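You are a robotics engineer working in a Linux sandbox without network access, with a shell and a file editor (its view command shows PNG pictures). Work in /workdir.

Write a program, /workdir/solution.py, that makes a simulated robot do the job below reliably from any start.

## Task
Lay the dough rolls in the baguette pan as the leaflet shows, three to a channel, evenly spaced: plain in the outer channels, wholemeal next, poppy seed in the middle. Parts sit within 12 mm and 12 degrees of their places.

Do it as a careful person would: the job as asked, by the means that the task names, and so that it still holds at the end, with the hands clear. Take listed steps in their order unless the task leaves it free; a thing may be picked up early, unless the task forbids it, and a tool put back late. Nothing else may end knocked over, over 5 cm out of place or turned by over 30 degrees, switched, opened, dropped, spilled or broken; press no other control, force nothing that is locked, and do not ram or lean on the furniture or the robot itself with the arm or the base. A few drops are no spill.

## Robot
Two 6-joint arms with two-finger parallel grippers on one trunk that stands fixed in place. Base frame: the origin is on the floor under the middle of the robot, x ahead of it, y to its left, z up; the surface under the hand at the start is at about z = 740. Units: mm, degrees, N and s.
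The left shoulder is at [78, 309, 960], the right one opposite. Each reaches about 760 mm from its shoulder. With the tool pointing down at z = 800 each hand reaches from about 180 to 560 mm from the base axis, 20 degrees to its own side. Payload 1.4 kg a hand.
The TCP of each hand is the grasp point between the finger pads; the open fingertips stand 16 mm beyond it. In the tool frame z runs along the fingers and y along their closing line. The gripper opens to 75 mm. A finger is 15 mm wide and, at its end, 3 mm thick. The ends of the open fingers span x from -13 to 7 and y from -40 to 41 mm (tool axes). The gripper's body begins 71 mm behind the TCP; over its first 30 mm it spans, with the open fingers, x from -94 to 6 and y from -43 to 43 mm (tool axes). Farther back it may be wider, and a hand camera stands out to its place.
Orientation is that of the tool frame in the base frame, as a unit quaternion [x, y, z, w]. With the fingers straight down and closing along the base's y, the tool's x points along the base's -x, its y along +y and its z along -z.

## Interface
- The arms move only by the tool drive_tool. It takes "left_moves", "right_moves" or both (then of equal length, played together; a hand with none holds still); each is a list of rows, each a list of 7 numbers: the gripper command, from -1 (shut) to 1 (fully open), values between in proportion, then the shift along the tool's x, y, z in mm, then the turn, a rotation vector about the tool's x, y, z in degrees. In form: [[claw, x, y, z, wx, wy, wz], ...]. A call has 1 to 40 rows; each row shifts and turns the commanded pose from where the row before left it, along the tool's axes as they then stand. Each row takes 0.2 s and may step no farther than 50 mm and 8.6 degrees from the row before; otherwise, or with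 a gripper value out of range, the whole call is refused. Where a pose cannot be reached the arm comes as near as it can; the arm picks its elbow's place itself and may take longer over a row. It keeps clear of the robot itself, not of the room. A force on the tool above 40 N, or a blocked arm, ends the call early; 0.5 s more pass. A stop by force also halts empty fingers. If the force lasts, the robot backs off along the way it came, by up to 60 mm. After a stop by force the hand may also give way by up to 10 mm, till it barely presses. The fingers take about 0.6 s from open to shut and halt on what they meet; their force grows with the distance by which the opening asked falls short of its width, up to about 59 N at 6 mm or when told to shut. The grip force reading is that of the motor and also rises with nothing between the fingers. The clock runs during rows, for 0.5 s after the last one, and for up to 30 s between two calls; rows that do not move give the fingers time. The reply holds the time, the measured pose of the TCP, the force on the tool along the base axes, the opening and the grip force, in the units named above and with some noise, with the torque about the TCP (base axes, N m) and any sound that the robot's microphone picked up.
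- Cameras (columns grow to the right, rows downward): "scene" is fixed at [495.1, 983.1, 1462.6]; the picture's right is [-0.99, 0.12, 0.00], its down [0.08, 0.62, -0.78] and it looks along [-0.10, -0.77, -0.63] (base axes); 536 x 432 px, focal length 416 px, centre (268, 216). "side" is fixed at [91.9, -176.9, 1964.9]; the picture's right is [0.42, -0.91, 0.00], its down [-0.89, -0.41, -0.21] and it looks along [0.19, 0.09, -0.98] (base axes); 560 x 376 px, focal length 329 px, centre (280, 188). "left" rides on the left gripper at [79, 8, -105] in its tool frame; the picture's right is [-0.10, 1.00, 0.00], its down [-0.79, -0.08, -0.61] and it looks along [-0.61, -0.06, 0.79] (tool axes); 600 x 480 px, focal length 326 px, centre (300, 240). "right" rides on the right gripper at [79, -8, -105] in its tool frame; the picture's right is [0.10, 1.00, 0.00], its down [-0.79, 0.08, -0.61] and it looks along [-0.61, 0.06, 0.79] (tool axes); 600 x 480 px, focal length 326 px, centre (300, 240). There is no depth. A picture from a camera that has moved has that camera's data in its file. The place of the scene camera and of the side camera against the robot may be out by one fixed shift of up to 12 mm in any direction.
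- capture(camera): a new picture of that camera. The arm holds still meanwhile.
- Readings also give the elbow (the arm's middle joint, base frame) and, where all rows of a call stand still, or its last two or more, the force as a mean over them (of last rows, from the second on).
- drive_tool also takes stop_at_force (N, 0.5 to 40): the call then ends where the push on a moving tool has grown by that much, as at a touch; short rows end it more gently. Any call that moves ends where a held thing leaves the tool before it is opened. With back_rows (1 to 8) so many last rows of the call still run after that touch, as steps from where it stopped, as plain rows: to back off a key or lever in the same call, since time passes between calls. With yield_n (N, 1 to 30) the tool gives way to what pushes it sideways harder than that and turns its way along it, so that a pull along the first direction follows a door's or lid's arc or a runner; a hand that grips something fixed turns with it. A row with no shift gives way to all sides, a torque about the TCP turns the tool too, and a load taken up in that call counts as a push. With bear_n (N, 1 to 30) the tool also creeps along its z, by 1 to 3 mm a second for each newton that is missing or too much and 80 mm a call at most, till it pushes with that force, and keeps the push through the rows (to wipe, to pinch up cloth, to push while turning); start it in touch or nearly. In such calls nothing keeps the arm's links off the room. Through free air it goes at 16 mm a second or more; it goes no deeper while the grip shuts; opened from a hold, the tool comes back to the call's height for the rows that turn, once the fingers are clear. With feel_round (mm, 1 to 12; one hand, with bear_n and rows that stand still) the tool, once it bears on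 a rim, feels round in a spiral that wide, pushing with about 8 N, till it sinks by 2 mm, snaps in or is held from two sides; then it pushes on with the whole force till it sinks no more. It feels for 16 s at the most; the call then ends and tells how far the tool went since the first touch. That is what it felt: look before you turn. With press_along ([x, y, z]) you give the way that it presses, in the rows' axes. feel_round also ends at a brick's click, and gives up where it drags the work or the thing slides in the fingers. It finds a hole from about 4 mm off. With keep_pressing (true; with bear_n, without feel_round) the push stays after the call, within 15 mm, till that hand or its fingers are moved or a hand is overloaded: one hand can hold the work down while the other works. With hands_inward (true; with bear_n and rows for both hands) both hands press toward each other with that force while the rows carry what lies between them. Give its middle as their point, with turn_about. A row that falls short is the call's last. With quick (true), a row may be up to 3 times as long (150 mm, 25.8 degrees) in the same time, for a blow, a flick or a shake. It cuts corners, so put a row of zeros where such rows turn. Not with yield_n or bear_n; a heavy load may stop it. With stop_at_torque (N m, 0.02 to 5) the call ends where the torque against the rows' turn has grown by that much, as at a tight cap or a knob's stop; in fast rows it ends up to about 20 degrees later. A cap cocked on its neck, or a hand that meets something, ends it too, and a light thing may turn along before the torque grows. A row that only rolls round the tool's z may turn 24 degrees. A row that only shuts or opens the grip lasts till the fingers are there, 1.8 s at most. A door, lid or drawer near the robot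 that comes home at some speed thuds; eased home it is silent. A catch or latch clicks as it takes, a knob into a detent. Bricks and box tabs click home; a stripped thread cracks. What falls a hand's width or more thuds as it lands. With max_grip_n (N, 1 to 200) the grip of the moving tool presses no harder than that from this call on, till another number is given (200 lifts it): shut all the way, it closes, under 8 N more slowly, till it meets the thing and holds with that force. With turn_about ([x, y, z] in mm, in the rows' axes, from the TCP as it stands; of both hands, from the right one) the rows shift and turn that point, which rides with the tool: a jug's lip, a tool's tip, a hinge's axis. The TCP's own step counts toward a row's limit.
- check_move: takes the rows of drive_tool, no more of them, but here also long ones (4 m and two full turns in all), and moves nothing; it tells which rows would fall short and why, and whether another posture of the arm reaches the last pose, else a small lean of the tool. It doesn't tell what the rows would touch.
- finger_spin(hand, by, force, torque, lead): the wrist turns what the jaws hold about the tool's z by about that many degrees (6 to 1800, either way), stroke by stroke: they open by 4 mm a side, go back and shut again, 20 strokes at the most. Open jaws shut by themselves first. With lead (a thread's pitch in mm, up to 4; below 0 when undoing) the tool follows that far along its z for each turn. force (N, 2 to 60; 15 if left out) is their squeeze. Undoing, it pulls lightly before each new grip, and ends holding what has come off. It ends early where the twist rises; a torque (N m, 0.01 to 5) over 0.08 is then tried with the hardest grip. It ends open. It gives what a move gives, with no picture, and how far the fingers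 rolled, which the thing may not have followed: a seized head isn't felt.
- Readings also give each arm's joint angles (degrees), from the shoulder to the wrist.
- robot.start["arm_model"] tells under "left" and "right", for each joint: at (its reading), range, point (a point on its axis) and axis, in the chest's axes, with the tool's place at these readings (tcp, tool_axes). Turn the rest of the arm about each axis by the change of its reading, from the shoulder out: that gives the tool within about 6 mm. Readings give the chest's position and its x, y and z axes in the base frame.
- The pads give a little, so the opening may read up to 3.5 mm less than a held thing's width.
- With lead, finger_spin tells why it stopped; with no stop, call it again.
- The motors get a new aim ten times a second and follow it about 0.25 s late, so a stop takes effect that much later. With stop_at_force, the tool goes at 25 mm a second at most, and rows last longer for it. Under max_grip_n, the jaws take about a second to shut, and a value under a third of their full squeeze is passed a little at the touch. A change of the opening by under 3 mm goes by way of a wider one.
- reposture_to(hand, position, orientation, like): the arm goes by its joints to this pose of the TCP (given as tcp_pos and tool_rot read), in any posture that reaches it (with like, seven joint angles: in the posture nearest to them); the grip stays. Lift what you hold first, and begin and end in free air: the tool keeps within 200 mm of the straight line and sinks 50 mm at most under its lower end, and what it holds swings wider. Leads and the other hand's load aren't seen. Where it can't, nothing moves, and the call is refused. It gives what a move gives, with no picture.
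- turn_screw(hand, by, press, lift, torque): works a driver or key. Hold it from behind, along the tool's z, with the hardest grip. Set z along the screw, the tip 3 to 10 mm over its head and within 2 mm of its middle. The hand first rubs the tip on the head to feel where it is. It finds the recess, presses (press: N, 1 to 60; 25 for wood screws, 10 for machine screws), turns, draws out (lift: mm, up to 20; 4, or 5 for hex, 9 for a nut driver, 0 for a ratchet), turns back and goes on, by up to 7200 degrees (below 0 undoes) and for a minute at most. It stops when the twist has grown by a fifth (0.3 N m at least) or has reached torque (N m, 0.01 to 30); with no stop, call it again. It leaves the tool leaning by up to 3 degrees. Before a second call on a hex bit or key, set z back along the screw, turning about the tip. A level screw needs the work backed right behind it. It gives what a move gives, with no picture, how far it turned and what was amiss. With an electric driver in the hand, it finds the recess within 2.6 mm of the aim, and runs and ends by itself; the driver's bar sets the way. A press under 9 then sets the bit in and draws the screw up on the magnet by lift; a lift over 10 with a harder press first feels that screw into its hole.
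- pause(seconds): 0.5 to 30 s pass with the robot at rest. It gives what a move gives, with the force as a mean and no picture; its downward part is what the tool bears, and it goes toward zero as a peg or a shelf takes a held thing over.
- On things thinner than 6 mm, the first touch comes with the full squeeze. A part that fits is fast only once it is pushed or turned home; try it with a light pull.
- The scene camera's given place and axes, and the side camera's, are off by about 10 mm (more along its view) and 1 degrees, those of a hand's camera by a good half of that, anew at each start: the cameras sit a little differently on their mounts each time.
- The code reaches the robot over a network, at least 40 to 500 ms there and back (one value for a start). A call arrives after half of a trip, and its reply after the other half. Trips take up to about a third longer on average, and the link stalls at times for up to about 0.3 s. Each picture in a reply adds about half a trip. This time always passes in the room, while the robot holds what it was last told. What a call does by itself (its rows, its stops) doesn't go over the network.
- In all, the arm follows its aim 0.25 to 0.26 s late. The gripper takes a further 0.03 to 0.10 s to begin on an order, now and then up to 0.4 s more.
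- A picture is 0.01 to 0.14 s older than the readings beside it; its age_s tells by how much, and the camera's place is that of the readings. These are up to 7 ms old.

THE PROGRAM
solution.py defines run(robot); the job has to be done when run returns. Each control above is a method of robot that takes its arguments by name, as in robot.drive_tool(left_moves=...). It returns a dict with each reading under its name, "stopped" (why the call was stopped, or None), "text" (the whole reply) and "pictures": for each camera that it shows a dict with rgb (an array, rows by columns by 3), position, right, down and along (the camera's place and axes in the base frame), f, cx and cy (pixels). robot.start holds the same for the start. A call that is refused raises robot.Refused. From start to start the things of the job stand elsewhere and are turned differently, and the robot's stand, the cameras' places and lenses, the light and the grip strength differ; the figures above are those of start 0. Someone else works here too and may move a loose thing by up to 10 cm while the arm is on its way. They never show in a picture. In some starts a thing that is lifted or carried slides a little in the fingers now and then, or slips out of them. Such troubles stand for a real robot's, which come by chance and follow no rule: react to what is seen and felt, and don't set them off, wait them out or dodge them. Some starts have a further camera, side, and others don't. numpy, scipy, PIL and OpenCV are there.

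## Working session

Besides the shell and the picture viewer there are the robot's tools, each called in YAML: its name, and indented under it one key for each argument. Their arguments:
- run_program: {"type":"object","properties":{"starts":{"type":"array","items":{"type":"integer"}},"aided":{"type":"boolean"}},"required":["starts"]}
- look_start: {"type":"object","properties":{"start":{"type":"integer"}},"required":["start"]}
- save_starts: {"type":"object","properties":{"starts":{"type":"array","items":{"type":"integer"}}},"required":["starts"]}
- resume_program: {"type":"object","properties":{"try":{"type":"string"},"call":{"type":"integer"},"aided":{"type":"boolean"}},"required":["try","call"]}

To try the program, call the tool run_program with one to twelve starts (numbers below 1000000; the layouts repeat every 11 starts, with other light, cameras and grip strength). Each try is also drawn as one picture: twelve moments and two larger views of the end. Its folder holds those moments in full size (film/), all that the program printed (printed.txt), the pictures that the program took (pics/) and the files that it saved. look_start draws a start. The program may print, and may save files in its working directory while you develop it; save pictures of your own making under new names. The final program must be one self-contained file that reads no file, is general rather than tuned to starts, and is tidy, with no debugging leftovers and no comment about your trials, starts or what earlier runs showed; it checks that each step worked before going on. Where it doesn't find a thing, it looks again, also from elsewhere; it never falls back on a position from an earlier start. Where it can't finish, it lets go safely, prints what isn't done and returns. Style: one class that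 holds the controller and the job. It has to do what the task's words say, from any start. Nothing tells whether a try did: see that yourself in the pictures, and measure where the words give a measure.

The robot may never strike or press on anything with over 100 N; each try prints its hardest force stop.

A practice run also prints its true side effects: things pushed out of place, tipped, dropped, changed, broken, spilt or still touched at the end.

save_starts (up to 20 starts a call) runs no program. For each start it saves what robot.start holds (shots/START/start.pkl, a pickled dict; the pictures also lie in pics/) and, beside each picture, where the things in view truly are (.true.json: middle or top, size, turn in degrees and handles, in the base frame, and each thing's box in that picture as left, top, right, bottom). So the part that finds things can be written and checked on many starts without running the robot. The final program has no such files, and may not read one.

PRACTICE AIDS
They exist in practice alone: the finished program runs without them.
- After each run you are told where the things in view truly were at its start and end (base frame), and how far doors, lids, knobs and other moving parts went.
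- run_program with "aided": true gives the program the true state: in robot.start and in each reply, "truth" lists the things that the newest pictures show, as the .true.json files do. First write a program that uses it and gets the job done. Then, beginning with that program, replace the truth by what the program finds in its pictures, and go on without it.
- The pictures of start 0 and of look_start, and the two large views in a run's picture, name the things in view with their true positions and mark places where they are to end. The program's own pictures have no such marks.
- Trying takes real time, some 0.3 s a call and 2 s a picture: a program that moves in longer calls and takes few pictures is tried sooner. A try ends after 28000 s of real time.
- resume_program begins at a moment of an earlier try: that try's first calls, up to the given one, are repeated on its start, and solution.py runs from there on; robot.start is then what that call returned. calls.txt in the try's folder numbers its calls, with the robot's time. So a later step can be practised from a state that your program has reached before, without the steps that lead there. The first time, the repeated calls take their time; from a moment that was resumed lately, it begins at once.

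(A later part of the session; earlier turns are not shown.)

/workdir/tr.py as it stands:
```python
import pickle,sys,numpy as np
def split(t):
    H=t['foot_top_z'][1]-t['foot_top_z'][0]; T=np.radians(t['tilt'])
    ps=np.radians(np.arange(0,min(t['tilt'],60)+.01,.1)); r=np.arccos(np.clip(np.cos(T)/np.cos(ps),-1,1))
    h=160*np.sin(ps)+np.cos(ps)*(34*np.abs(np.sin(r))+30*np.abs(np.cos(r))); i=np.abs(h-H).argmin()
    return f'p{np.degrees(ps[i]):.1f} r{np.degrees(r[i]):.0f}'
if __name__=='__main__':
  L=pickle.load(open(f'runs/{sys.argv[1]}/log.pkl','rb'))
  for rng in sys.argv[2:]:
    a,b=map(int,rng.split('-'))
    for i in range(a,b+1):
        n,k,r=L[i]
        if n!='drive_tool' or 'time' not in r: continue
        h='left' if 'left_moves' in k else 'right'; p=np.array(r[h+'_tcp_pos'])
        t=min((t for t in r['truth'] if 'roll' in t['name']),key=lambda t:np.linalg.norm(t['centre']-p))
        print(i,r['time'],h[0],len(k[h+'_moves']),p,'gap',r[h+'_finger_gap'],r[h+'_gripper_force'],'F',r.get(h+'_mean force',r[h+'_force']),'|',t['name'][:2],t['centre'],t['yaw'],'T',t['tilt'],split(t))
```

run_program:
  starts: [62,65,57,61,56,58]
  aided: true

```text
start 62: the program ran to its end; ended at 1023 s after 568 calls; force stops 0; side effects: none; picture: runs/039_start62/film.png
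truly, at the start (base frame, mm): five channel baguette pan middle [380.0, 95.0, 757.0], turned -90.0 degrees; plain dough roll middle [235.0, 545.0, 767.0], turned -86.0 degrees; poppy seed dough roll middle [294.0, 546.0, 767.0], turned -89.0 degrees; wholemeal dough roll middle [352.0, 553.0, 767.0], turned -86.0 degrees; plain dough roll middle [411.0, 558.0, 767.0], turned -86.0 degrees; wholemeal dough roll middle [469.0, 552.0, 767.0], turned -88.0 degrees; wholemeal dough roll middle [528.0, 560.0, 767.0], turned -89.0 degrees; plain dough roll middle [586.0, 562.0, 767.0], turned -88.0 degrees; poppy seed dough roll middle [699.0, 538.0, 756.0], turned 86.0 degrees; wholemeal dough roll middle [229.0, -367.0, 767.0], turned -87.0 degrees; plain dough roll middle [288.0, -362.0, 767.0], turned -86.0 degrees; plain dough roll middle [346.0, -355.0, 767.0], turned -89.0 degrees; poppy seed dough roll middle [405.0, -357.0, 767.0], turned -90.0 degrees; wholemeal dough roll middle [463.0, -350.0, 767.0], turned -88.0 degrees; plain dough roll middle [747.0, -332.0, 752.0], turned -95.0 degrees; wholemeal dough roll middle [590.0, -317.0, 767.0], turned 105.0 degrees
truly, at the end (base frame, mm): five channel baguette pan middle [380.0, 95.0, 757.0], turned -90.0 degrees; plain dough roll middle [223.0, 285.0, 761.0], turned -92.0 degrees; poppy seed dough roll middle [379.0, 284.0, 761.0], turned -91.0 degrees; wholemeal dough roll middle [301.0, 286.0, 761.0], turned -90.0 degrees; plain dough roll middle [537.0, 96.0, 761.0], turned 89.0 degrees; wholemeal dough roll middle [459.0, 96.0, 761.0], turned 88.0 degrees; wholemeal dough roll middle [457.0, 282.0, 761.0], turned -92.0 degrees; plain dough roll middle [538.0, 282.0, 761.0], turned 87.0 degrees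; poppy seed dough roll middle [379.0, 94.0, 759.0], turned 90.0 degrees; wholemeal dough roll middle [303.0, -93.0, 761.0], turned 89.0 degrees; plain dough roll middle [225.0, -96.0, 761.0], turned 90.0 degrees; plain dough roll middle [535.0, -96.0, 761.0], turned -92.0 degrees; poppy seed dough roll middle [381.0, -93.0, 761.0], turned 89.0 degrees; wholemeal dough roll middle [459.0, -94.0, 761.0], turned 88.0 degrees; plain dough roll middle [223.0, 94.0, 761.0], turned -93.0 degrees; wholemeal dough roll middle [301.0, 91.0, 761.0], turned -92.0 degrees
All rolls lie in their places.

start 65: the program ran to its end; ended at 1878 s after 1033 calls; force stops 0; side effects: none; picture: runs/039_start65/film.png
truly, at the start (base frame, mm): five channel baguette pan middle [430.0, -55.0, 757.0], turned -90.0 degrees; plain dough roll middle [241.0, 423.0, 767.0], turned 79.0 degrees; poppy seed dough roll middle [323.0, 364.0, 767.0], turned -92.0 degrees; wholemeal dough roll middle [382.0, 367.0, 767.0], turned -90.0 degrees; plain dough roll middle [440.0, 369.0, 767.0], turned -90.0 degrees; wholemeal dough roll middle [669.0, 421.0, 767.0], turned -96.0 degrees; wholemeal dough roll middle [767.0, 439.0, 756.0], turned 100.0 degrees; plain dough roll middle [583.0, 349.0, 767.0], turned 110.0 degrees; poppy seed dough roll middle [763.0, 244.0, 759.0], turned 159.0 degrees; wholemeal dough roll middle [278.0, -504.0, 767.0], turned -88.0 degrees; plain dough roll middle [337.0, -500.0, 767.0], turned -87.0 degrees; plain dough roll middle [395.0, -495.0, 767.0], turned -91.0 degrees; poppy seed dough roll middle [774.0, -457.0, 752.0], turned 118.0 degrees; wholemeal dough roll middle [463.0, -462.0, 767.0], turned 79.0 degrees; plain dough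 roll middle [576.0, -476.0, 767.0], turned 88.0 degrees; wholemeal dough roll middle [630.0, -496.0, 767.0], turned -89.0 degrees
truly, at the end (base frame, mm): five channel baguette pan middle [425.0, -55.0, 757.0], turned -89.0 degrees; plain dough roll middle [267.0, 138.0, 761.0], turned -89.0 degrees; poppy seed dough roll middle [423.0, 139.0, 761.0], turned 90.0 degrees; wholemeal dough roll middle [499.0, 135.0, 761.0], turned -93.0 degrees; plain dough roll middle [270.0, -53.0, 761.0], turned 89.0 degrees; wholemeal dough roll middle [345.0, 137.0, 761.0], turned 89.0 degrees; wholemeal dough roll middle [346.0, -52.0, 761.0], turned -92.0 degrees; plain dough roll middle [579.0, 135.0, 761.0], turned 90.0 degrees; poppy seed dough roll middle [424.0, -56.0, 761.0], turned -91.0 degrees; wholemeal dough roll middle [349.0, -244.0, 761.0], turned -91.0 degrees; plain dough roll middle [271.0, -245.0, 761.0], turned -91.0 degrees; plain dough roll middle [582.0, -241.0, 761.0], turned -93.0 degrees; poppy seed dough roll middle [430.0, -244.0, 761.0], turned 87.0 degrees; wholemeal dough roll middle [502.0, -53.0, 761.0], turned -91.0 degrees; plain dough roll middle [579.0, -56.0, 761.0], turned -93.0 degrees; wholemeal dough roll middle [508.0, -241.0, 761.0], turned 87.0 degrees
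All rolls lie in their places.

start 57: the program ran to its end; ended at 1380 s after 753 calls; force stops 0; side effects: none; picture: runs/039_start57/film.png
truly, at the start (base frame, mm): five channel baguette pan middle [380.0, 45.0, 757.0], turned -90.0 degrees; plain dough roll middle [234.0, 525.0, 767.0], turned -89.0 degrees; poppy seed dough roll middle [309.0, 513.0, 767.0], turned -95.0 degrees; wholemeal dough roll middle [368.0, 515.0, 767.0], turned -92.0 degrees; plain dough roll middle [427.0, 514.0, 767.0], turned -92.0 degrees; wholemeal dough roll middle [484.0, 502.0, 767.0], turned -94.0 degrees; wholemeal dough roll middle [543.0, 503.0, 767.0], turned -95.0 degrees; plain dough roll middle [665.0, 553.0, 767.0], turned -93.0 degrees; poppy seed dough roll middle [739.0, 366.0, 756.0], turned -150.0 degrees; wholemeal dough roll middle [209.0, -421.0, 767.0], turned -90.0 degrees; plain dough roll middle [268.0, -419.0, 767.0], turned -90.0 degrees; plain dough roll middle [327.0, -417.0, 767.0], turned -93.0 degrees; poppy seed dough roll middle [385.0, -422.0, 767.0], turned -93.0 degrees; wholemeal dough roll middle [444.0, -418.0, 767.0], turned -92.0 degrees; plain dough roll middle [502.0, -424.0, 767.0], turned -90.0 degrees; wholemeal dough roll middle [627.0, -463.0, 767.0], turned 117.0 degrees
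truly, at the end (base frame, mm): five channel baguette pan middle [380.0, 45.0, 757.0], turned -90.0 degrees; plain dough roll middle [535.0, 232.0, 761.0], turned -91.0 degrees; poppy seed dough roll middle [379.0, 235.0, 761.0], turned -92.0 degrees; wholemeal dough roll middle [301.0, 235.0, 761.0], turned -91.0 degrees; plain dough roll middle [535.0, 44.0, 761.0], turned -91.0 degrees; wholemeal dough roll middle [459.0, 43.0, 761.0], turned 89.0 degrees; wholemeal dough roll middle [457.0, 233.0, 761.0], turned -92.0 degrees; plain dough roll middle [223.0, 233.0, 761.0], turned -92.0 degrees; poppy seed dough roll middle [381.0, 47.0, 761.0], turned 90.0 degrees; wholemeal dough roll middle [303.0, 41.0, 761.0], turned 89.0 degrees; plain dough roll middle [225.0, 44.0, 761.0], turned 90.0 degrees; plain dough roll middle [225.0, -145.0, 761.0], turned 90.0 degrees; poppy seed dough roll middle [379.0, -145.0, 761.0], turned -91.0 degrees; wholemeal dough roll middle [457.0, -148.0, 761.0], turned -92.0 degrees; plain dough roll middle [534.0, -147.0, 761.0], turned -93.0 degrees; wholemeal dough roll middle [301.0, -147.0, 761.0], turned -92.0 degrees
All rolls lie in their places.

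start 61: the program ran to its end; ended at 1293 s after 625 calls; force stops 0; side effects: none; picture: runs/039_start61/film.png
truly, at the start (base frame, mm): five channel baguette pan middle [380.0, -55.0, 757.0], turned -90.0 degrees; plain dough roll middle [266.0, 400.0, 767.0], turned -86.0 degrees; poppy seed dough roll middle [325.0, 401.0, 767.0], turned -89.0 degrees; wholemeal dough roll middle [383.0, 408.0, 767.0], turned -86.0 degrees; plain dough roll middle [441.0, 413.0, 767.0], turned -87.0 degrees; wholemeal dough roll middle [500.0, 407.0, 767.0], turned -88.0 degrees; wholemeal dough roll middle [558.0, 414.0, 767.0], turned -89.0 degrees; plain dough roll middle [617.0, 417.0, 767.0], turned -88.0 degrees; poppy seed dough roll middle [756.0, 384.0, 759.0], turned 144.0 degrees; wholemeal dough roll middle [200.0, -530.0, 767.0], turned 77.0 degrees; plain dough roll middle [275.0, -474.0, 767.0], turned -87.0 degrees; plain dough roll middle [333.0, -469.0, 767.0], turned -91.0 degrees; poppy seed dough roll middle [392.0, -473.0, 767.0], turned -91.0 degrees; wholemeal dough roll middle [709.0, -418.0, 752.0], turned 111.0 degrees; plain dough roll middle [509.0, -470.0, 767.0], turned -88.0 degrees; wholemeal dough roll middle [568.0, -471.0, 767.0], turned -89.0 degrees
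truly, at the end (base frame, mm): five channel baguette pan middle [380.0, -55.0, 757.0], turned -90.0 degrees; plain dough roll middle [225.0, -55.0, 761.0], turned 90.0 degrees; poppy seed dough roll middle [381.0, 134.0, 761.0], turned 89.0 degrees; wholemeal dough roll middle [303.0, 134.0, 761.0], turned 89.0 degrees; plain dough roll middle [225.0, 135.0, 761.0], turned 89.0 degrees; wholemeal dough roll middle [459.0, -56.0, 761.0], turned 89.0 degrees; wholemeal dough roll middle [460.0, 134.0, 761.0], turned 88.0 degrees; plain dough roll middle [538.0, 135.0, 761.0], turned 87.0 degrees; poppy seed dough roll middle [382.0, -55.0, 761.0], turned 87.0 degrees; wholemeal dough roll middle [304.0, -244.0, 761.0], turned 88.0 degrees; plain dough roll middle [223.0, -244.0, 761.0], turned -90.0 degrees; plain dough roll middle [535.0, -57.0, 761.0], turned -92.0 degrees; poppy seed dough roll middle [379.0, -243.0, 761.0], turned -91.0 degrees; wholemeal dough roll middle [301.0, -56.0, 761.0], turned -91.0 degrees; plain dough roll middle [535.0, -245.0, 761.0], turned -91.0 degrees; wholemeal dough roll middle [459.0, -245.0, 761.0], turned 88.0 degrees
All rolls lie in their places.

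start 56: the program ran to its end; ended at 1188 s after 611 calls; force stops 0; side effects: none; picture: runs/039_start56/film.png
truly, at the start (base frame, mm): five channel baguette pan middle [429.0, 85.0, 757.0], turned -90.0 degrees; plain dough roll middle [277.0, 560.0, 767.0], turned -94.0 degrees; poppy seed dough roll middle [335.0, 554.0, 767.0], turned -96.0 degrees; wholemeal dough roll middle [394.0, 553.0, 767.0], turned -94.0 degrees; plain dough roll middle [453.0, 551.0, 767.0], turned -94.0 degrees; wholemeal dough roll middle [510.0, 538.0, 767.0], turned -95.0 degrees; wholemeal dough roll middle [569.0, 537.0, 767.0], turned -96.0 degrees; plain dough roll middle [758.0, 391.0, 756.0], turned -159.0 degrees; poppy seed dough roll middle [753.0, 596.0, 762.0], turned 17.0 degrees; wholemeal dough roll middle [274.0, -361.0, 767.0], turned -87.0 degrees; plain dough roll middle [332.0, -356.0, 767.0], turned -86.0 degrees; plain dough roll middle [390.0, -350.0, 767.0], turned -90.0 degrees; poppy seed dough roll middle [449.0, -352.0, 767.0], turned -90.0 degrees; wholemeal dough roll middle [507.0, -344.0, 767.0], turned -88.0 degrees; plain dough roll middle [586.0, -327.0, 767.0], turned -104.0 degrees; wholemeal dough roll middle [726.0, -346.0, 766.0], turned 9.0 degrees
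truly, at the end (base frame, mm): five channel baguette pan middle [428.0, 84.0, 757.0], turned -90.0 degrees; plain dough roll middle [272.0, 275.0, 761.0], turned -91.0 degrees; poppy seed dough roll middle [428.0, 275.0, 761.0], turned -91.0 degrees; wholemeal dough roll middle [350.0, 275.0, 761.0], turned -92.0 degrees; plain dough roll middle [584.0, 272.0, 761.0], turned -93.0 degrees; wholemeal dough roll middle [508.0, 86.0, 761.0], turned 89.0 degrees; wholemeal dough roll middle [506.0, 272.0, 761.0], turned -92.0 degrees; plain dough roll middle [274.0, 87.0, 761.0], turned 87.0 degrees; poppy seed dough roll middle [427.0, 85.0, 761.0], turned -91.0 degrees; wholemeal dough roll middle [350.0, -104.0, 761.0], turned 89.0 degrees; plain dough roll middle [586.0, 88.0, 761.0], turned 87.0 degrees; plain dough roll middle [582.0, -107.0, 761.0], turned -93.0 degrees; poppy seed dough roll middle [429.0, -104.0, 761.0], turned 88.0 degrees; wholemeal dough roll middle [507.0, -104.0, 761.0], turned 88.0 degrees; plain dough roll middle [273.0, -102.0, 761.0], turned 88.0 degrees; wholemeal dough roll middle [352.0, 86.0, 761.0], turned 89.0 degrees
All rolls lie in their places.

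start 58: the program ran to its end; ended at 1570 s after 722 calls; force stops 0; side effects: none; picture: runs/039_start58/film.png
truly, at the start (base frame, mm): five channel baguette pan middle [330.0, 45.0, 757.0], turned -90.0 degrees; plain dough roll middle [159.0, 507.0, 767.0], turned -88.0 degrees; poppy seed dough roll middle [217.0, 506.0, 767.0], turned -91.0 degrees; wholemeal dough roll middle [276.0, 512.0, 767.0], turned -88.0 degrees; plain dough roll middle [334.0, 515.0, 767.0], turned -88.0 degrees; wholemeal dough roll middle [666.0, 326.0, 756.0], turned 14.0 degrees; wholemeal dough roll middle [683.0, 465.0, 755.0], turned 98.0 degrees; plain dough roll middle [448.0, 519.0, 767.0], turned -48.0 degrees; poppy seed dough roll middle [569.0, 512.0, 767.0], turned -89.0 degrees; wholemeal dough roll middle [195.0, -386.0, 767.0], turned -94.0 degrees; plain dough roll middle [253.0, -387.0, 767.0], turned -93.0 degrees; plain dough roll middle [312.0, -388.0, 767.0], turned -96.0 degrees; poppy seed dough roll middle [363.0, -459.0, 767.0], turned 87.0 degrees; wholemeal dough roll middle [429.0, -396.0, 767.0], turned -95.0 degrees; plain dough roll middle [527.0, -463.0, 767.0], turned 33.0 degrees; wholemeal dough roll middle [675.0, -294.0, 755.0], turned 127.0 degrees
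truly, at the end (base frame, mm): five channel baguette pan middle [359.0, 48.0, 757.0], turned -90.0 degrees; plain dough roll middle [204.0, 50.0, 761.0], turned 92.0 degrees; poppy seed dough roll middle [360.0, 47.0, 761.0], turned 89.0 degrees; wholemeal dough roll middle [435.0, 239.0, 761.0], turned -91.0 degrees; plain dough roll middle [204.0, 240.0, 761.0], turned 88.0 degrees; wholemeal dough roll middle [666.0, 326.0, 756.0], turned 14.0 degrees; wholemeal dough roll middle [281.0, 239.0, 761.0], turned 89.0 degrees; plain dough roll middle [516.0, 239.0, 761.0], turned 89.0 degrees; poppy seed dough roll middle [360.0, 237.0, 761.0], turned 90.0 degrees; wholemeal dough roll middle [436.0, 46.0, 761.0], turned -91.0 degrees; plain dough roll middle [202.0, -145.0, 761.0], turned -90.0 degrees; plain dough roll middle [516.0, 48.0, 761.0], turned 88.0 degrees; poppy seed dough roll middle [361.0, -140.0, 761.0], turned 89.0 degrees; wholemeal dough roll middle [436.0, -142.0, 761.0], turned -92.0 degrees; plain dough roll middle [514.0, -140.0, 761.0], turned -91.0 degrees; wholemeal dough roll middle [280.0, -144.0, 761.0], turned -90.0 degrees
Not done: no roll lies right in channel 4 at 0 mm
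```

```bash
cd /workdir && python3 fin.py 039 2>/dev/null | grep "runs\|yaw" ; cat fin.py | head -30; python3 sq.py 9 039 2>&1 | tail -20
```

```text
runs/039_start56 15 tilts [2, 2, 2, 2, 3, 3, 3, 3, 3, 4, 5, 6, 6, 6, 7]
runs/039_start57 15 tilts [2, 2, 2, 2, 2, 3, 3, 3, 4, 4, 5, 6, 7, 8, 8]
runs/039_start58 14 tilts [2, 2, 2, 2, 3, 3, 3, 4, 5, 5, 6, 6, 6, 7]
runs/039_start61 15 tilts [2, 2, 2, 3, 3, 3, 4, 4, 6, 6, 7, 7, 7, 7, 7]
runs/039_start62 15 tilts [2, 2, 3, 3, 3, 4, 4, 4, 4, 5, 5, 5, 6, 8, 163]
runs/039_start65 15 tilts [2, 2, 2, 3, 4, 4, 5, 5, 6, 8, 8, 9, 9, 11, 21]
yaw [2. 3. 4.] along [1. 3. 4.]
"""fin.py RUN... : last true state of each roll in the pan (aided runs)"""
exec(open('off.py').read())
rows=[]
for run in sorted(sum((glob.glob(f'runs/{a}*') for a in sys.argv[1:]),[])):
    if not os.path.exists(run+'/trace.txt'): continue
    L=pickle.load(open(run+'/log.pkl','rb')); last={}; pan=None
    for n,k,r in L:
        for t in r.get('truth',[]):
            if 'pan' in t['name']: pan=t
        for t in r.get('truth',[]):
            if 'roll' in t['name'] and pan:
                d=np.array(t['centre'])-pan['centre']
                if abs(d[1])<290 and abs(d[0])<200 and t['centre'][2]<765: last[round(d[0]/78),round(d[1]/190)]=((d[0]+39)%78-39,t['tilt'],t['centre'][2],(t['yaw']-pan['yaw']+90)%180-90,(d[1]+95)%190-95)
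    rows+=last.values(); print(run,len(last),'tilts',sorted(v[1] for v in last.values()))
A=np.array(rows); print(len(A))
for a in sorted(set(np.round(A[:,0]))): print(a, sorted(A[np.round(A[:,0])==a,1].astype(int).tolist()))
print('yaw',np.percentile(np.abs(A[:,3]),[50,90,100]),'along',np.percentile(np.abs(A[:,4]),[50,90,100]))
039_start57 c466 right pl T1 -> 13 try0 cost3.0 s0 lean0 pitch-0 depth-1.2 | held ['T147'] | seat [] [] back [] last 156 lean0 pitch-1 gaps ['32.9', '75.0']
039_start57 c502 right pl T162 -> 13 try1 cost3.0 s-12 lean0 pitch-0 depth-0.5 | held ['T163', 'T166', 'T174'] | seat [] [] back [166] last 143 lean-19 pitch7 gaps ['30.6']
039_start65 c619 left pl T3 -> 12 try1 cost2.9 s12 lean0 pitch0 depth-0.5 | held ['T3', 'T2'] | seat [14] [15] back [21] last 21 lean-1 pitch0 gaps ['31.8', '35.8']
039_start65 c939 left wh T1 -> 9 try4 cost2.9 s-0 lean0 pitch0 depth0.2 | held ['T1', 'T1'] | seat [3] [4] back [9] last 9 lean-1 pitch0 gaps ['33.0', '38.1']
99 [(6, 19), (8, 6), (9, 4), (10, 3), (11, 3), (12, 3), (13, 3), (15, 3)]
```

```bash
cd /workdir && cat sm.py; grep -n "PLAN\|STUDY\|seek\|no step\|forget\|map" runs/039_start58/trace.txt | cut -c1-190 | head -120
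```

```text
"""sm.py RUN... : outcome of runs"""
import pickle,sys,glob,re,numpy as np
from tr import split
for run in sorted(sum((glob.glob(f'runs/{a}*') for a in sys.argv[1:]),[])):
    T=open(run+'/trace.txt').read().split('\n'); print('==',run,T[-2][:18],'plans',sum('PLAN' in l for l in T),'studies',sum('STUDY' in l for l in T),'seeks',sum(' seek' in l for l in T),'forget',sum('forget' in l for l in T),open(run+'/printed.txt').read().strip()[-200:])
    out=[]
    for l in T:
        l=re.sub(r'\s+',' ',l).replace('[ ','[').replace('. ',' ').replace('.]',']')
        l=re.sub(r'^ ?[\d.]+ (c\d+) p\d+',r'\1',l); l=re.sub(r' \(\d+s\)','',l)
        if re.search('PLAN',l) and re.search('board|try[1-9]',l) or re.search('STOP|SOUND|REFUSED|forget|ease False|pick False|no step|Error|map |slid',l): out.append(l[:170].replace('; the commanded pose is now the measured one',''))
    print('\n'.join(out[:45]))
1:  43.3 c26 p12 map pan [327.9  45.3] y0.3 true [330.0, 45.0, 757.0] rolls 13
24: 124.5 c58 p17 seek
26: 133.9 c61 p18 seek
28: 143.2 c64 p19 seek
30: 151.2 c66 p20 seek
32: 155.0 c68 p21 seek
34: 165.1 c71 p22 seek
36: 170.4 c73 p23 seek
38: 177.8 c76 p24 seek
40: 186.2 c79 p25 PLAN left pl[445. 520. 766.] y132 p-0 t0(0.98) |err[-2.7  1.   0.3] y-0 T1 -> 0 try0 cost0.5 s0 lean-0 pitch0 depth-1.2 gap55 slide0 elbow80 (0s)
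55: 225.4 c99 p30 PLAN right pl[ 527. -462.  766.] y33 p-0 t0(0.98) |err[0.5 1.4 0.4] y-0 T1 -> 1 try0 cost2.4 s10 lean0 pitch-8 depth-1.2 gap55 slide0 elbow46 (0s)
70: 275.0 c124 p35 STUDY wh[ 506. -304.  759.] y169 p6 t0(0.10) |err[77.4 91.9 -6.3] y84 T1 (0s)
71: 278.8 c126 p36   forget wh[ 507. -304.  759.] y169 p7 t-0(0.10) |err[77.9 91.9 -6.3] y84 T1
73: 278.8 c126 p36 STUDY wh[ 393. -270.  753.] y-1 p0 t0(0.25) |err[-35.6 126.1 -11.8] y-86 T1 (0s)
74: 282.1 c128 p37   forget wh[ 392. -271.  753.] y1 p-1 t-0(0.25) |err[-37.3 125.1 -12.5] y-84 T1
76: 282.1 c128 p37 PLAN right pl[ 313. -388.  765.] y84 p0 t0(0.98) |err[0.7 0.5 0.1] y-0 T1 -> 2 try0 cost6.0 s19 lean-4 pitch-24 depth-1.2 gap55 slide0 elbow131 (0s)
91: 331.1 c153 p42 PLAN left wh[274. 511. 765.] y92 p-0 t-0(0.98) |err[-2.5 -0.7  0.1] y0 T1 -> 3 try0 cost0.4 s-0 lean0 pitch-0 depth-1.2 gap55 slide0 elbow119 (0s)
106: 373.5 c174 p47 PLAN right wh[ 429. -395.  765.] y85 p0 t0(0.99) |err[0.3 0.8 0.1] y0 T1 -> 4 try0 cost1.4 s-2 lean0 pitch8 depth-1.2 gap55 slide0 elbow95 (0s)
121: 414.3 c195 p52 PLAN right wh[ 195. -386.  765.] y86 p-0 t0(0.98) |err[ 0.4  0.1 -0.3] y0 T1 -> board try0 cost4.0 s26 lean20 pitch7 depth4.0 gap46 slide0 elbow145 (4s)
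132: 456.8 c216 p57 PLAN right wh[ 472. -407.  766.] y-65 p-0 t0(0.97) |err[ 1.3 -1.3  0.5] y0 T1 -> 5 try1 cost3.5 s-14 lean0 pitch-8 depth-1.2 gap55 slide0 elbow88 (0s)
147: 499.8 c238 p62 STUDY pl[546.  10. 776.] y90 p0 t-0(0.10) |err[ 29.9 -37.6  16.7] y1 T2 (0s)
148: 512.7 c241 p63   forget pl[546.  11. 776.] y90 p0 t0(0.10) |err[ 30.  -37.5  16.6] y1 T2
150: 512.7 c241 p63 PLAN left po[565. 514. 766.] y91 p-0 t0(0.98) |err[-3.9  1.7  0.4] y0 T1 -> 6 try0 cost2.2 s-14 lean-0 pitch8 depth-1.2 gap55 slide0 elbow48 (0s)
165: 553.3 c261 p68 STUDY po[ 364. -458.  765.] y87 p-0 t0(0.18) |err[0.8 1.4 0.2] y0 T1 (0s)
168: 560.4 c264 p69 PLAN right po[ 364. -458.  766.] y87 p0 t0(0.30) |err[0.8 1.3 0.2] y0 T1 -> board try0 cost30.3 s2 lean0 pitch8 depth4.0 gap55 slide0 elbow121 (0s)
179: 596.1 c285 p74 STUDY po[ 414. -396.  765.] y-4 p-0 t0(0.34) |err[0.6 1.3 0.2] y1 T1 (0s)
182: 600.7 c287 p75 STUDY po[ 414. -396.  766.] y-4 p-0 t0(0.79) |err[0.6 1.3 0.2] y1 T1 (0s)
185: 604.2 c289 p76 STUDY po[ 414. -396.  766.] y-4 p-0 t0(0.88) |err[0.7 1.3 0.3] y1 T1 (0s)
188: 607.0 c291 p77 STUDY po[ 414. -396.  766.] y-4 p-0 t0(0.90) |err[0.7 1.3 0.3] y1 T1 (0s)
191: 613.1 c293 p78 PLAN right po[ 414. -396.  766.] y-4 p-0 t0(0.94) |err[0.6 1.2 0.4] y1 T1 -> 7 try1 cost2.6 s-12 lean0 pitch-0 depth-1.2 gap55 slide0 elbow97 (0s)
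206: 652.3 c314 p83 PLAN left po[215. 506. 765.] y90 p-0 t0(0.98) |err[-2.  -0.1  0.1] y1 T1 -> 8 try0 cost2.3 s-0 lean0 pitch-0 depth-1.2 gap55 slide0 elbow129 (0s)
221: 695.9 c335 p88 STUDY wh[678. 469. 754.] y99 p-1 t0(0.41) |err[-5.4  3.7  1.1] y1 T1 (0s)
224: 701.9 c337 p89 PLAN left wh[684. 469. 751.] y99 p-1 t0(0.25) |err[ 1.4  3.7 -2.5] y1 T1 -> board try0 cost38.7 s-4 lean-24 pitch-15 depth2.9 gap55 slide4 elbow34 (0s)
235: 742.8 c361 p94 STUDY wh[477. 512. 766.] y2 p-0 t0(0.39) |err[-2.3  0.1  0.5] y1 T3 (0s)
238: 747.9 c363 p95 STUDY wh[477. 512. 766.] y2 p-0 t0(0.30) |err[-2.2  0.2  0.6] y1 T3 (0s)
241: 752.3 c365 p96 STUDY wh[477. 513. 766.] y2 p-0 t0(0.69) |err[-2.   0.5  0.7] y1 T3 (0s)
244: 758.4 c367 p97 STUDY wh[477. 512. 766.] y2 p-0 t-0(0.92) |err[-2.1  0.5  0.8] y1 T3 (0s)
247: 763.4 c369 p98 PLAN left wh[477. 513. 766.] y2 p-0 t0(0.93) |err[-2.1  0.6  0.8] y1 T3 -> 9 try1 cost0.9 s-0 lean0 pitch-0 depth-1.2 gap55 slide0 elbow56 (0s)
262: 801.7 c391 p103 STUDY wh[ 675. -293.  754.] y127 p-0 t0(0.44) |err[-0.1  0.8  0.7] y-0 T3 (0s)
265: 809.9 c394 p104 PLAN right wh[ 675. -293.  754.] y127 p-0 t0(0.45) |err[-0.1  0.8  0.7] y-0 T3 -> board try0 cost29.5 s27 lean20 pitch-15 depth4.0 gap54 slide0 elbow41 (0s)
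276: 842.8 c414 p109 STUDY wh[ 412. -400.  765.] y-155 p0 t0(0.47) |err[ 0.4  1.2 -0.2] y-0 T3 (0s)
279: 847.7 c416 p110 STUDY wh[ 412. -400.  766.] y-155 p0 t0(0.85) |err[0.3 0.8 0.3] y0 T3 (0s)
282: 851.0 c418 p111 STUDY wh[ 412. -400.  766.] y-155 p0 t0(0.91) |err[0.3 0.6 0.4] y0 T3 (0s)
285: 854.7 c420 p112 PLAN right wh[ 412. -400.  766.] y-155 p0 t0(0.95) |err[0.4 0.6 0.4] y0 T3 -> 10 try1 cost2.4 s0 lean0 pitch-0 depth-1.2 gap55 slide0 elbow96 (0s)
300: 896.2 c442 p117 PLAN left pl[332. 516. 766.] y92 p-0 t-0(0.99) |err[-2.   0.8  0.3] y0 T1 -> 12 try0 cost18.9 s-5 lean-16 pitch-16 depth-1.2 gap55 slide0 elbow135 (3s)
314: 953.2 c471 p123 seek
316: 957.6 c473 p124 seek
318: 961.3 c475 p125 STUDY wh[410.  73. 781.] y92 p-2 t-0(0.10) |err[-26.3  26.8  22.1] y3 T2 (0s)
319: 965.2 c477 p126   forget wh[411.  71. 780.] y91 p-2 t-0(0.10) |err[-24.6  25.5  20.7] y2 T2
321: 965.2 c477 p126 seek
323: 971.0 c479 p127 seek
325: 975.5 c481 p128 PLAN left pl[404. 511. 765.] y1 p-0 t0(0.98) |err[-2.4  0.9  0.1] y0 T1 -> 12 try1 cost19.2 s-5 lean-20 pitch-15 depth-1.2 gap55 slide0 elbow90 (2s)
336:1005.2 c497 p133 PLAN left pl[403. 514. 766.] y1 p-0 t0(0.97) |err[-3.6  2.1  0.6] y0 T1 -> 12 try2 cost18.3 s-5 lean-16 pitch-16 depth-1.2 gap55 slide0 elbow93 (2s)
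351:1043.5 c518 p138 PLAN right pl[ 254. -387.  765.] y87 p0 t0(0.99) |err[1.1 0.3 0.1] y0 T1 -> 13 try0 cost13.7 s-2 lean16 pitch-7 depth-1.2 gap55 slide0 elbow131 (3s)
366:1089.0 c539 p143 STUDY po[ 360. -138.  759.] y90 p1 t0(0.94) |err[-0.7  1.8 -0.4] y1 T6 (0s)
369:1093.7 c541 p144 STUDY pl[157. 507. 765.] y92 p-0 t0(0.46) |err[-2.3  0.1  0. ] y0 T1 (0s)
372:1102.1 c544 p145 STUDY pl[202. 240. 759.] y-92 p-1 t0(0.95) |err[-1.7 -0.1 -0.1] y0 T3 (0s)
375:1106.5 c546 p146 STUDY pl[157. 507. 765.] y92 p-0 t0(0.73) |err[-2.3  0.1  0.1] y0 T1 (0s)
378:1111.2 c548 p147 STUDY pl[157. 507. 765.] y92 p-0 t0(0.76) |err[-2.3  0.1  0.1] y0 T1 (0s)
381:1115.7 c550 p148 STUDY pl[157. 507. 765.] y92 p-0 t0(0.76) |err[-2.3  0.1  0.2] y0 T1 (0s)
384:1121.4 c552 p149 STUDY pl[157. 507. 765.] y92 p-0 t0(0.76) |err[-2.3  0.1  0.2] y0 T1 (0s)
387:1127.7 c554 p150 PLAN left pl[157. 507. 765.] y92 p-0 t0(0.76) |err[-2.3  0.1  0.2] y0 T1 -> board try0 cost11.0 s14 lean4 pitch8 depth4.0 gap55 slide0 elbow123 (0s)
398:1162.0 c574 p155 STUDY pl[408. 509. 766.] y0 p-1 t-0(0.80) |err[-2.6  0.4  0.7] y0 T3 (0s)
401:1166.1 c576 p156 PLAN left pl[409. 509. 766.] y0 p0 t0(0.97) |err[-2.   0.4  1. ] y0 T3 -> 14 try1 cost23.4 s-29 lean-20 pitch-15 depth-1.2 gap54 slide0 elbow93 (3s)
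416:1211.4 c599 p161 STUDY po[359.  52. 759.] y-89 p-1 t0(0.96) |err[-1.4  5.  -0.5] y2 T6 (0s)
419:1216.1 c601 p162 no step (0s); rolls 14 todo [11]
420:1216.1 c601 p162 seek
422:1221.0 c603 p163 STUDY wh[434. 239. 759.] y90 p-2 t-0(0.96) |err[-1.1  0.  -0.1] y1 T5 (0s)
425:1225.2 c605 p164 no step (0s); rolls 14 todo [11]
426:1225.2 c605 p164 seek
428:1229.5 c607 p165 no step (0s); rolls 14 todo [11]
429:1229.5 c607 p165 seek
431:1239.8 c610 p166 no step (0s); rolls 14 todo [11]
432:1239.8 c610 p166 seek
434:1243.5 c612 p167 no step (0s); rolls 14 todo [11]
435:1243.5 c612 p167 seek
437:1251.6 c614 p168 no step (0s); rolls 14 todo [11]
438:1251.6 c614 p168 seek
440:1258.7 c617 p169 no step (0s); rolls 14 todo [11]
441:1258.7 c617 p169 seek
443:1265.9 c620 p170 no step (0s); rolls 14 todo [11]
444:1265.9 c620 p170 seek
446:1276.3 c623 p171 no step (0s); rolls 14 todo [11]
447:1276.3 c623 p171 seek
449:1287.6 c626 p172 no step (0s); rolls 14 todo [11]
450:1287.6 c626 p172 seek
452:1291.2 c628 p173 no step (0s); rolls 14 todo [11]
453:1291.2 c628 p173 seek
455:1295.8 c630 p174 no step (0s); rolls 14 todo [11]
456:1295.8 c630 p174 seek
458:1300.4 c632 p175 no step (0s); rolls 14 todo [11]
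459:1300.4 c632 p175 seek
461:1309.7 c635 p176 no step (0s); rolls 14 todo [11]
462:1309.7 c635 p176 seek
464:1313.5 c637 p177 STUDY pl[516.  49. 759.] y-91 p-2 t0(0.96) |err[-0.4  1.2 -0.1] y1 T2 (0s)
467:1318.8 c639 p178 no step (0s); rolls 14 todo [11]
468:1318.8 c639 p178 seek
470:1331.4 c642 p179 no step (0s); rolls 14 todo [11]
471:1331.4 c642 p179 seek
473:1343.4 c645 p180 no step (0s); rolls 14 todo [11]
474:1343.4 c645 p180 seek
476:1353.5 c648 p181 no step (0s); rolls 14 todo [11]
477:1353.5 c648 p181 seek
479:1363.7 c651 p182 no step (0s); rolls 14 todo [11]
480:1363.7 c651 p182 seek
482:1368.1 c653 p183 no step (0s); rolls 14 todo [11]
483:1368.1 c653 p183 seek
485:1376.2 c656 p184 no step (0s); rolls 14 todo [11]
486:1376.2 c656 p184 seek
488:1384.1 c659 p185 STUDY wh[ 437. -142.  759.] y89 p-2 t-0(0.97) |err[ 0.5  0.4 -0.2] y1 T3 (0s)
491:1393.8 c662 p186 no step (0s); rolls 14 todo [11]
492:1393.8 c662 p186 seek
494:1399.9 c664 p187 no step (0s); rolls 14 todo [11]
495:1399.9 c664 p187 seek
497:1403.7 c666 p188 no step (0s); rolls 14 todo [11]
498:1403.7 c666 p188 seek
500:1414.2 c669 p189 no step (0s); rolls 14 todo [11]
501:1414.2 c669 p189 seek
503:1424.3 c672 p190 no step (0s); rolls 14 todo [11]
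504:1424.3 c672 p190 seek
```

```bash
cd /workdir && cat crop.py; cat snap.py dr.py lk.py | head -120; ls runs/039_start58 runs/039_start58/pics | head -20
```

```text
"""crop.py RUN x y CALL... : crops round the true roll nearest x,y"""
exec(open('off.py').read())
from replay import files
def crops(run,x,y,calls):
    run='runs/'+run; L=pickle.load(open(run+'/log.pkl','rb')); F=files(run); out=[]
    for c in calls:
        c=min(F,key=lambda i:abs(i-c-.1)); n,k,r=L[c]; p=dict(r['pictures'][k['camera']],rgb=cv2.imread(F[c])[...,::-1].copy()); v=view_of(p)
        t=min((t for t in r['truth'] if 'roll' in t['name']),key=lambda t:np.hypot(t['centre'][0]-x,t['centre'][1]-y))
        P=project(v,carry(np.linalg.inv(v.eye)@shift(*t['centre'])@spin(Z,t['yaw']*DEG),grid([-95,95],[-25,25],[0]))); (l,tp),(rr,b)=P.min(0),P.max(0); cx,cy=(l+rr)/2,(tp+b)/2; h=max(rr-l,b-tp)*.6+5
        M=np.array([[250/h,0,250-cx*250/h],[0,250/h,250-cy*250/h]]); im=cv2.warpAffine(p['rgb'][...,::-1],M,(500,500),flags=cv2.INTER_CUBIC)
        cv2.putText(im,f"c{c} T{t['tilt']}",(5,20),0,.7,(0,0,255),2); out.append(im)
    return out
if __name__=='__main__':
    out=[]
    for a in ' '.join(sys.argv[1:]).split(','):
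        a=a.split(); out+=crops(a[0],float(a[1]),float(a[2]),map(int,a[3:]))
    out+=[out[0]*0]*(-len(out)%4); cv2.imwrite('crop.png',cv2.resize(np.vstack([np.hstack(out[i:i+4]) for i in range(0,len(out),4)]),None,fx=.55,fy=.55,interpolation=cv2.INTER_AREA))
from replay import *
exec(open('snapfn.py').read())
run='runs/'+sys.argv[1]; G={}; exec(compile(open(run+'/solution.py').read(),'sol','exec'),G); look=G['Baker'].look; S={}
def spy(B,hand,search=False):
    S[len(B.robot.log)]=(_snapshot(B),search); return look(B,hand,search)
G['Baker'].look=spy; G['Baker'].run=lambda B:(B.survey() and (B.make_room(),B.fill_pan()))
try: G['run'](Replay(run))
except Done: pass
pickle.dump(S,open(run+'/snaps.pkl','wb')); print(run,len(S))
from replay import *
import numpy as np
exec(open('snapfn.py').read())
run='runs/'+sys.argv[1]; G={}; exec(compile(open(run+'/solution.py').read(),'sol','exec'),G); Bk=G['Baker']; look=Bk.look; S={}; out=[]; last={}
def spy(B,hand,search=False):
    S[len(B.robot.log)]=(_snapshot(B),search); return look(B,hand,search)
Bk.look=spy; br=Bk.best_release; seat=Bk.seat
def br2(B,hand,holds,gap,targets,costs,heights):
    r=br(B,hand,holds,gap,targets,costs,heights)
    if r: last['drop']=(r.pose-targets[r.target]@holds[r.hold])[2,3]; last['target']=targets[r.target]
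    return r
def st(B,hand):
    roll=B.arms[hand].held; p=B.tool(hand)@B.pose_of(roll); t=G['_true_roll'](B,p[:3,3])
    return dict(est=p,tool=B.tool(hand),true=t,F=B.reply[hand+'_force'],gap=B.reply[hand+'_finger_gap'],joints=G['read_joints'](hand,B.reply))
def seat2(B,hand,pose):
    a=st(B,hand); c=len(B.robot.log); r=seat(B,hand,pose); out.append(dict(run=run,c=c,hand=hand,drop=last['drop'],target=last['target'],a=a,b=st(B,hand),first=B.arms[hand].first_gap,L=B.robot.log)); return r
Bk.best_release=br2; Bk.seat=seat2
Bk.run=lambda B:(B.survey() and (B.make_room(),B.fill_pan()))
try: G['run'](Replay(run))
except Done: pass
for o in out:
    L=o.pop('L'); p=o['b']['true']['centre']; r=L[min(o['c']+4,len(L)-1)][2]
    o['end']=min((t for t in r.get('truth',[]) if 'roll' in t['name']),key=lambda t:np.linalg.norm(np.array(t['centre'])-p),default=None)
pickle.dump(S,open(run+'/snaps.pkl','wb')); pickle.dump(out,open(run+'/seats.pkl','wb')); print(run,len(S),len(out))
"""restores the state before a look and repeats the look with the present code"""
exec(open('off.py').read())
from replay import files
import copy
class Looks:
    def __init__(s,run):
        s.run=run; run='runs/'+run; s.L=pickle.load(open(run+'/log.pkl','rb')); s.S=pickle.load(open(run+'/snaps.pkl','rb')); s.F=files(run)
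        s.base=Baker(SimpleNamespace(start=s.L[0][2]))
    def restore(s,c):
        st,search=copy.deepcopy(s.S[c]); B=copy.copy(s.base); B.__dict__.update(st); B.rng=np.random.default_rng(0)
        for h in SIDES: B.arms[h].open_view=s.base.arms[h].open_view; B.arms[h].__dict__.setdefault('slips',0)
        if isinstance(B.boards,list): B.boards=dict(zip(SIDES,B.boards))
        for r in B.rolls+B.lost:
            for k,v in dict(restings=0,votes=2,strikes=0,slips=0,old_belief=None,last_yaw=0,unseen=np.zeros(len(SPOTS))).items(): r.__dict__.setdefault(k,v)
        h=s.L[c][1]['camera']; B.reply=[l[2] for l in s.L[:c] if 'left_tcp_pos' in l[2]][-1]
        B.snap=lambda hand:B.view_from(h,dict(s.L[c][2]['pictures'][h],rgb=cv2.imread(s.F[c])[...,::-1].copy()))
        B.robot=SimpleNamespace(pause=lambda **k:B.reply)
        return B,h,search
    def truth(s,c,B,roll):
        pose=B.pose_of(roll)
        for h,a in B.arms.items():
            if a.held is roll: pose=B.tool(h)@pose
        T=[t for t in s.L[c][2]['truth'] if 'roll' in t['name']]
        if not T: return None,np.full(3,999.)
        t=min(T,key=lambda t:np.linalg.norm(axis_of(t)-pose[:3,3])); return t,pose[:3,3]-axis_of(t)
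def crop(v,sight,size=260,K=1):
    x,y=(sight.pixels[:,2].mean(0)*K).astype(int); return np.pad(draw(v,[sight],K),((size//2,)*2,(size//2,)*2,(0,0)))[y:y+size,x:x+size]
runs/039_start58:
calls.txt
film
film.png
log.pkl
pics
printed.txt
solution.py
trace.txt

runs/039_start58/pics:
000_left.json
000_left.png
000_right.json
000_right.png
000_scene.json
000_scene.png
000_side.json
000_side.png
004_left.json
```

```bash
cd /workdir && grep -n "po\[" runs/039_start62/trace.txt | grep -v "look" | cut -c1-200; grep -n "studied" runs/039_start62/trace.txt | cut -c1-200
```

```text
105: 353.5 c188 p48 PLAN left po[293. 546. 765.] y91 p-0 t0(0.98) |err[-0.6  0.1 -0.1] y0 T1 -> 6 try0 cost0.4 s-0 lean0 pitch-0 depth-1.2 gap55 slide0 elbow106 (0s)
120: 387.6 c208 p53 PLAN right po[ 404. -357.  765.] y90 p0 t0(0.98) |err[-1.2 -0.1 -0. ] y0 T1 -> 7 try0 cost2.3 s0 lean0 pitch-0 depth-1.2 gap55 slide0 elbow110 (0s)
135: 424.9 c229 p58 PLAN left po[694. 539. 758.] y83 p5 t-0(0.98) |err[-4.9  0.7  3.2] y-3 T21 -> board try0 cost7.9 s-38 lean28 pitch2 depth0.6 gap52 slide5 elbow35 (0s)
142: 454.7 c243 p60   forget po[35.  0. 23.] y0 p-8 t-152(0.98) |err[-345.6   93.  -736.6] y-89 T5
149: 463.6 c249 p63 STUDY po[698. 538. 754.] y85 p1 t0(0.28) |err[-1.5  0.4 -0.4] y1 T20 (0s)
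152: 468.5 c251 p64 PLAN left po[698. 539. 755.] y85 p2 t0(0.34) |err[-1.5  0.6  0.3] y1 T20 -> board try1 cost50.4 s-48 lean32 pitch-2 depth-0.9 gap41 slide6 elbow44 (1s)
159: 487.7 c264 p66   forget po[49.  0. 22.] y0 p-1 t-149(0.34) |err[-332.2   93.  -737.3] y-89 T5
166: 495.9 c270 p69 STUDY po[698. 537. 754.] y85 p1 t0(0.28) |err[-1.1  2.  -0.6] y1 T31 (0s)
169: 500.0 c272 p70 PLAN left po[698. 537. 754.] y85 p3 t0(0.37) |err[-0.9  1.8 -0.2] y1 T31 -> board try2 cost49.7 s-48 lean32 pitch-3 depth-0.2 gap41 slide6 elbow43 (1s)
176: 517.9 c284 p72   forget po[48.  0. 19.] y0 p-1 t-148(0.37) |err[-332.8   93.  -740.5] y-89 T5
289: 756.2 c420 p111 STUDY po[380. -93. 759.] y-91 p-1 t0(0.96) |err[-1.5 -0.4 -0.7] y0 T6 (0s)
347: 887.1 c498 p133 STUDY po[731. 520. 755.] y85 p-1 t0(0.25) |err[ 0.3  2.  -0.8] y-3 T162 (0s)
348: 896.9 c501 p134   forget po[732. 520. 754.] y85 p-2 t0(0.25) |err[ 0.7  2.1 -1.3] y-3 T162
353: 901.7 c503 p135 PLAN left po[732. 520. 755.] y86 p-0 t-0(0.29) |err[ 0.5  1.6 -1.1] y-2 T162 -> board try3 cost45.9 s-39 lean36 pitch13 depth4.0 gap44 slide4 elbow36 (0s)
365: 940.5 c530 p141 STUDY po[399. 552. 764.] y-179 p-5 t0(0.37) |err[ 2.4  3.2 -3.8] y0 T162 (0s)
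368: 944.5 c532 p142 STUDY po[395. 550. 768.] y-179 p-5 t0(0.66) |err[-1.7  1.1  0.1] y0 T162 (0s)
371: 948.1 c534 p143 PLAN left po[395. 550. 768.] y-179 p-5 t0(0.82) |err[-1.6  0.9  0.2] y0 T162 -> 8 try4 cost2.6 s0 lean-0 pitch5 depth3.2 gap55 slide0 elbow70 (0s)
151: 468.5 c251 p64   studied from -56 r216 found 0.68 share 1.00 -> 0:0.34 144:0.22 28:0.12 | err[-1.5  0.6  0.3] y1 T20
168: 500.0 c272 p70   studied from -52 r236 found 0.78 share 1.00 -> 0:0.37 144:0.27 -52:0.06 | err[-0.9  1.8 -0.2] y1 T31
183: 527.9 c290 p75   studied from -57 r191 found 0.76 share 1.00 -> -156:0.86 0:0.13 | err[-1.3  0.5  0.3] y-0 T1
186: 530.3 c292 p76   studied from -50 r204 found 0.67 share 1.00 -> -156:1.00 | err[-1.3  0.5  0.3] y-0 T1
196: 544.0 c300 p80   studied from -48 r246 found 0.91 share 1.00 -> 0:0.44 144:0.33 -56:0.08 | err[-0.4  0.4  0.4] y0 T1
199: 548.4 c302 p81   studied from 17 r278 found 0.98 share 1.00 -> 0:0.59 148:0.30 -32:0.08 | err[-0.5  0.4  0.5] y0 T1
202: 552.8 c304 p82   studied from -48 r191 found 0.95 share 1.00 -> 0:0.59 148:0.30 -32:0.08 | err[-0.4  0.5  0.5] y0 T1
205: 557.3 c306 p83   studied from 38 r343 found 0.94 share 0.74 -> 0:0.88 156:0.07 -24:0.04 | err[-0.6  0.4  0.5] y0 T1
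208: 563.9 c308 p84   studied from 46 r214 found 0.96 share 1.00 -> 0:0.96 -20:0.02 | err[-0.6  0.5  0.5] y0 T1
291: 759.7 c422 p112   studied from 8 r199 found 0.68 share 1.00 -> 0:0.96 | err[-1.3  0.1 -1. ] y0 T6
294: 763.9 c424 p113   studied from -57 r245 found 0.65 share 1.00 -> -144:0.90 -160:0.04 | err[-0.2  1.   0.1] y-1 T143
308: 800.9 c446 p119   studied from -13 r180 found 0.83 share 1.00 -> -92:0.96 -124:0.03 | err[ 1.2 -3.1 -3.1] y-0 T98
322: 838.1 c469 p125   studied from -49 r201 found 1.00 share 1.00 -> 0:0.80 -180:0.15 | err[-0.3  0.6  0.4] y0 T1
325: 841.0 c471 p126   studied from -4 r189 found 1.00 share 1.00 -> 0:0.82 -180:0.16 | err[-0.5  0.6  0.3] y0 T1
328: 846.6 c473 p127   studied from 57 r259 found 0.81 share 1.00 -> 0:0.87 -180:0.11 | err[-0.5  0.5  0.2] y0 T1
331: 848.8 c475 p128   studied from 59 r211 found 0.65 share 1.00 -> 0:0.94 -180:0.04 | err[-0.4  0.5  0.3] y0 T1
367: 944.5 c532 p142   studied from 50 r172 found 0.98 share 1.00 -> 0:0.66 108:0.10 -84:0.07 | err[-1.7  1.1  0.1] y0 T162
370: 948.1 c534 p143   studied from 6 r204 found 0.98 share 1.00 -> 0:0.83 -152:0.08 32:0.05 | err[-1.6  0.9  0.2] y0 T162
```

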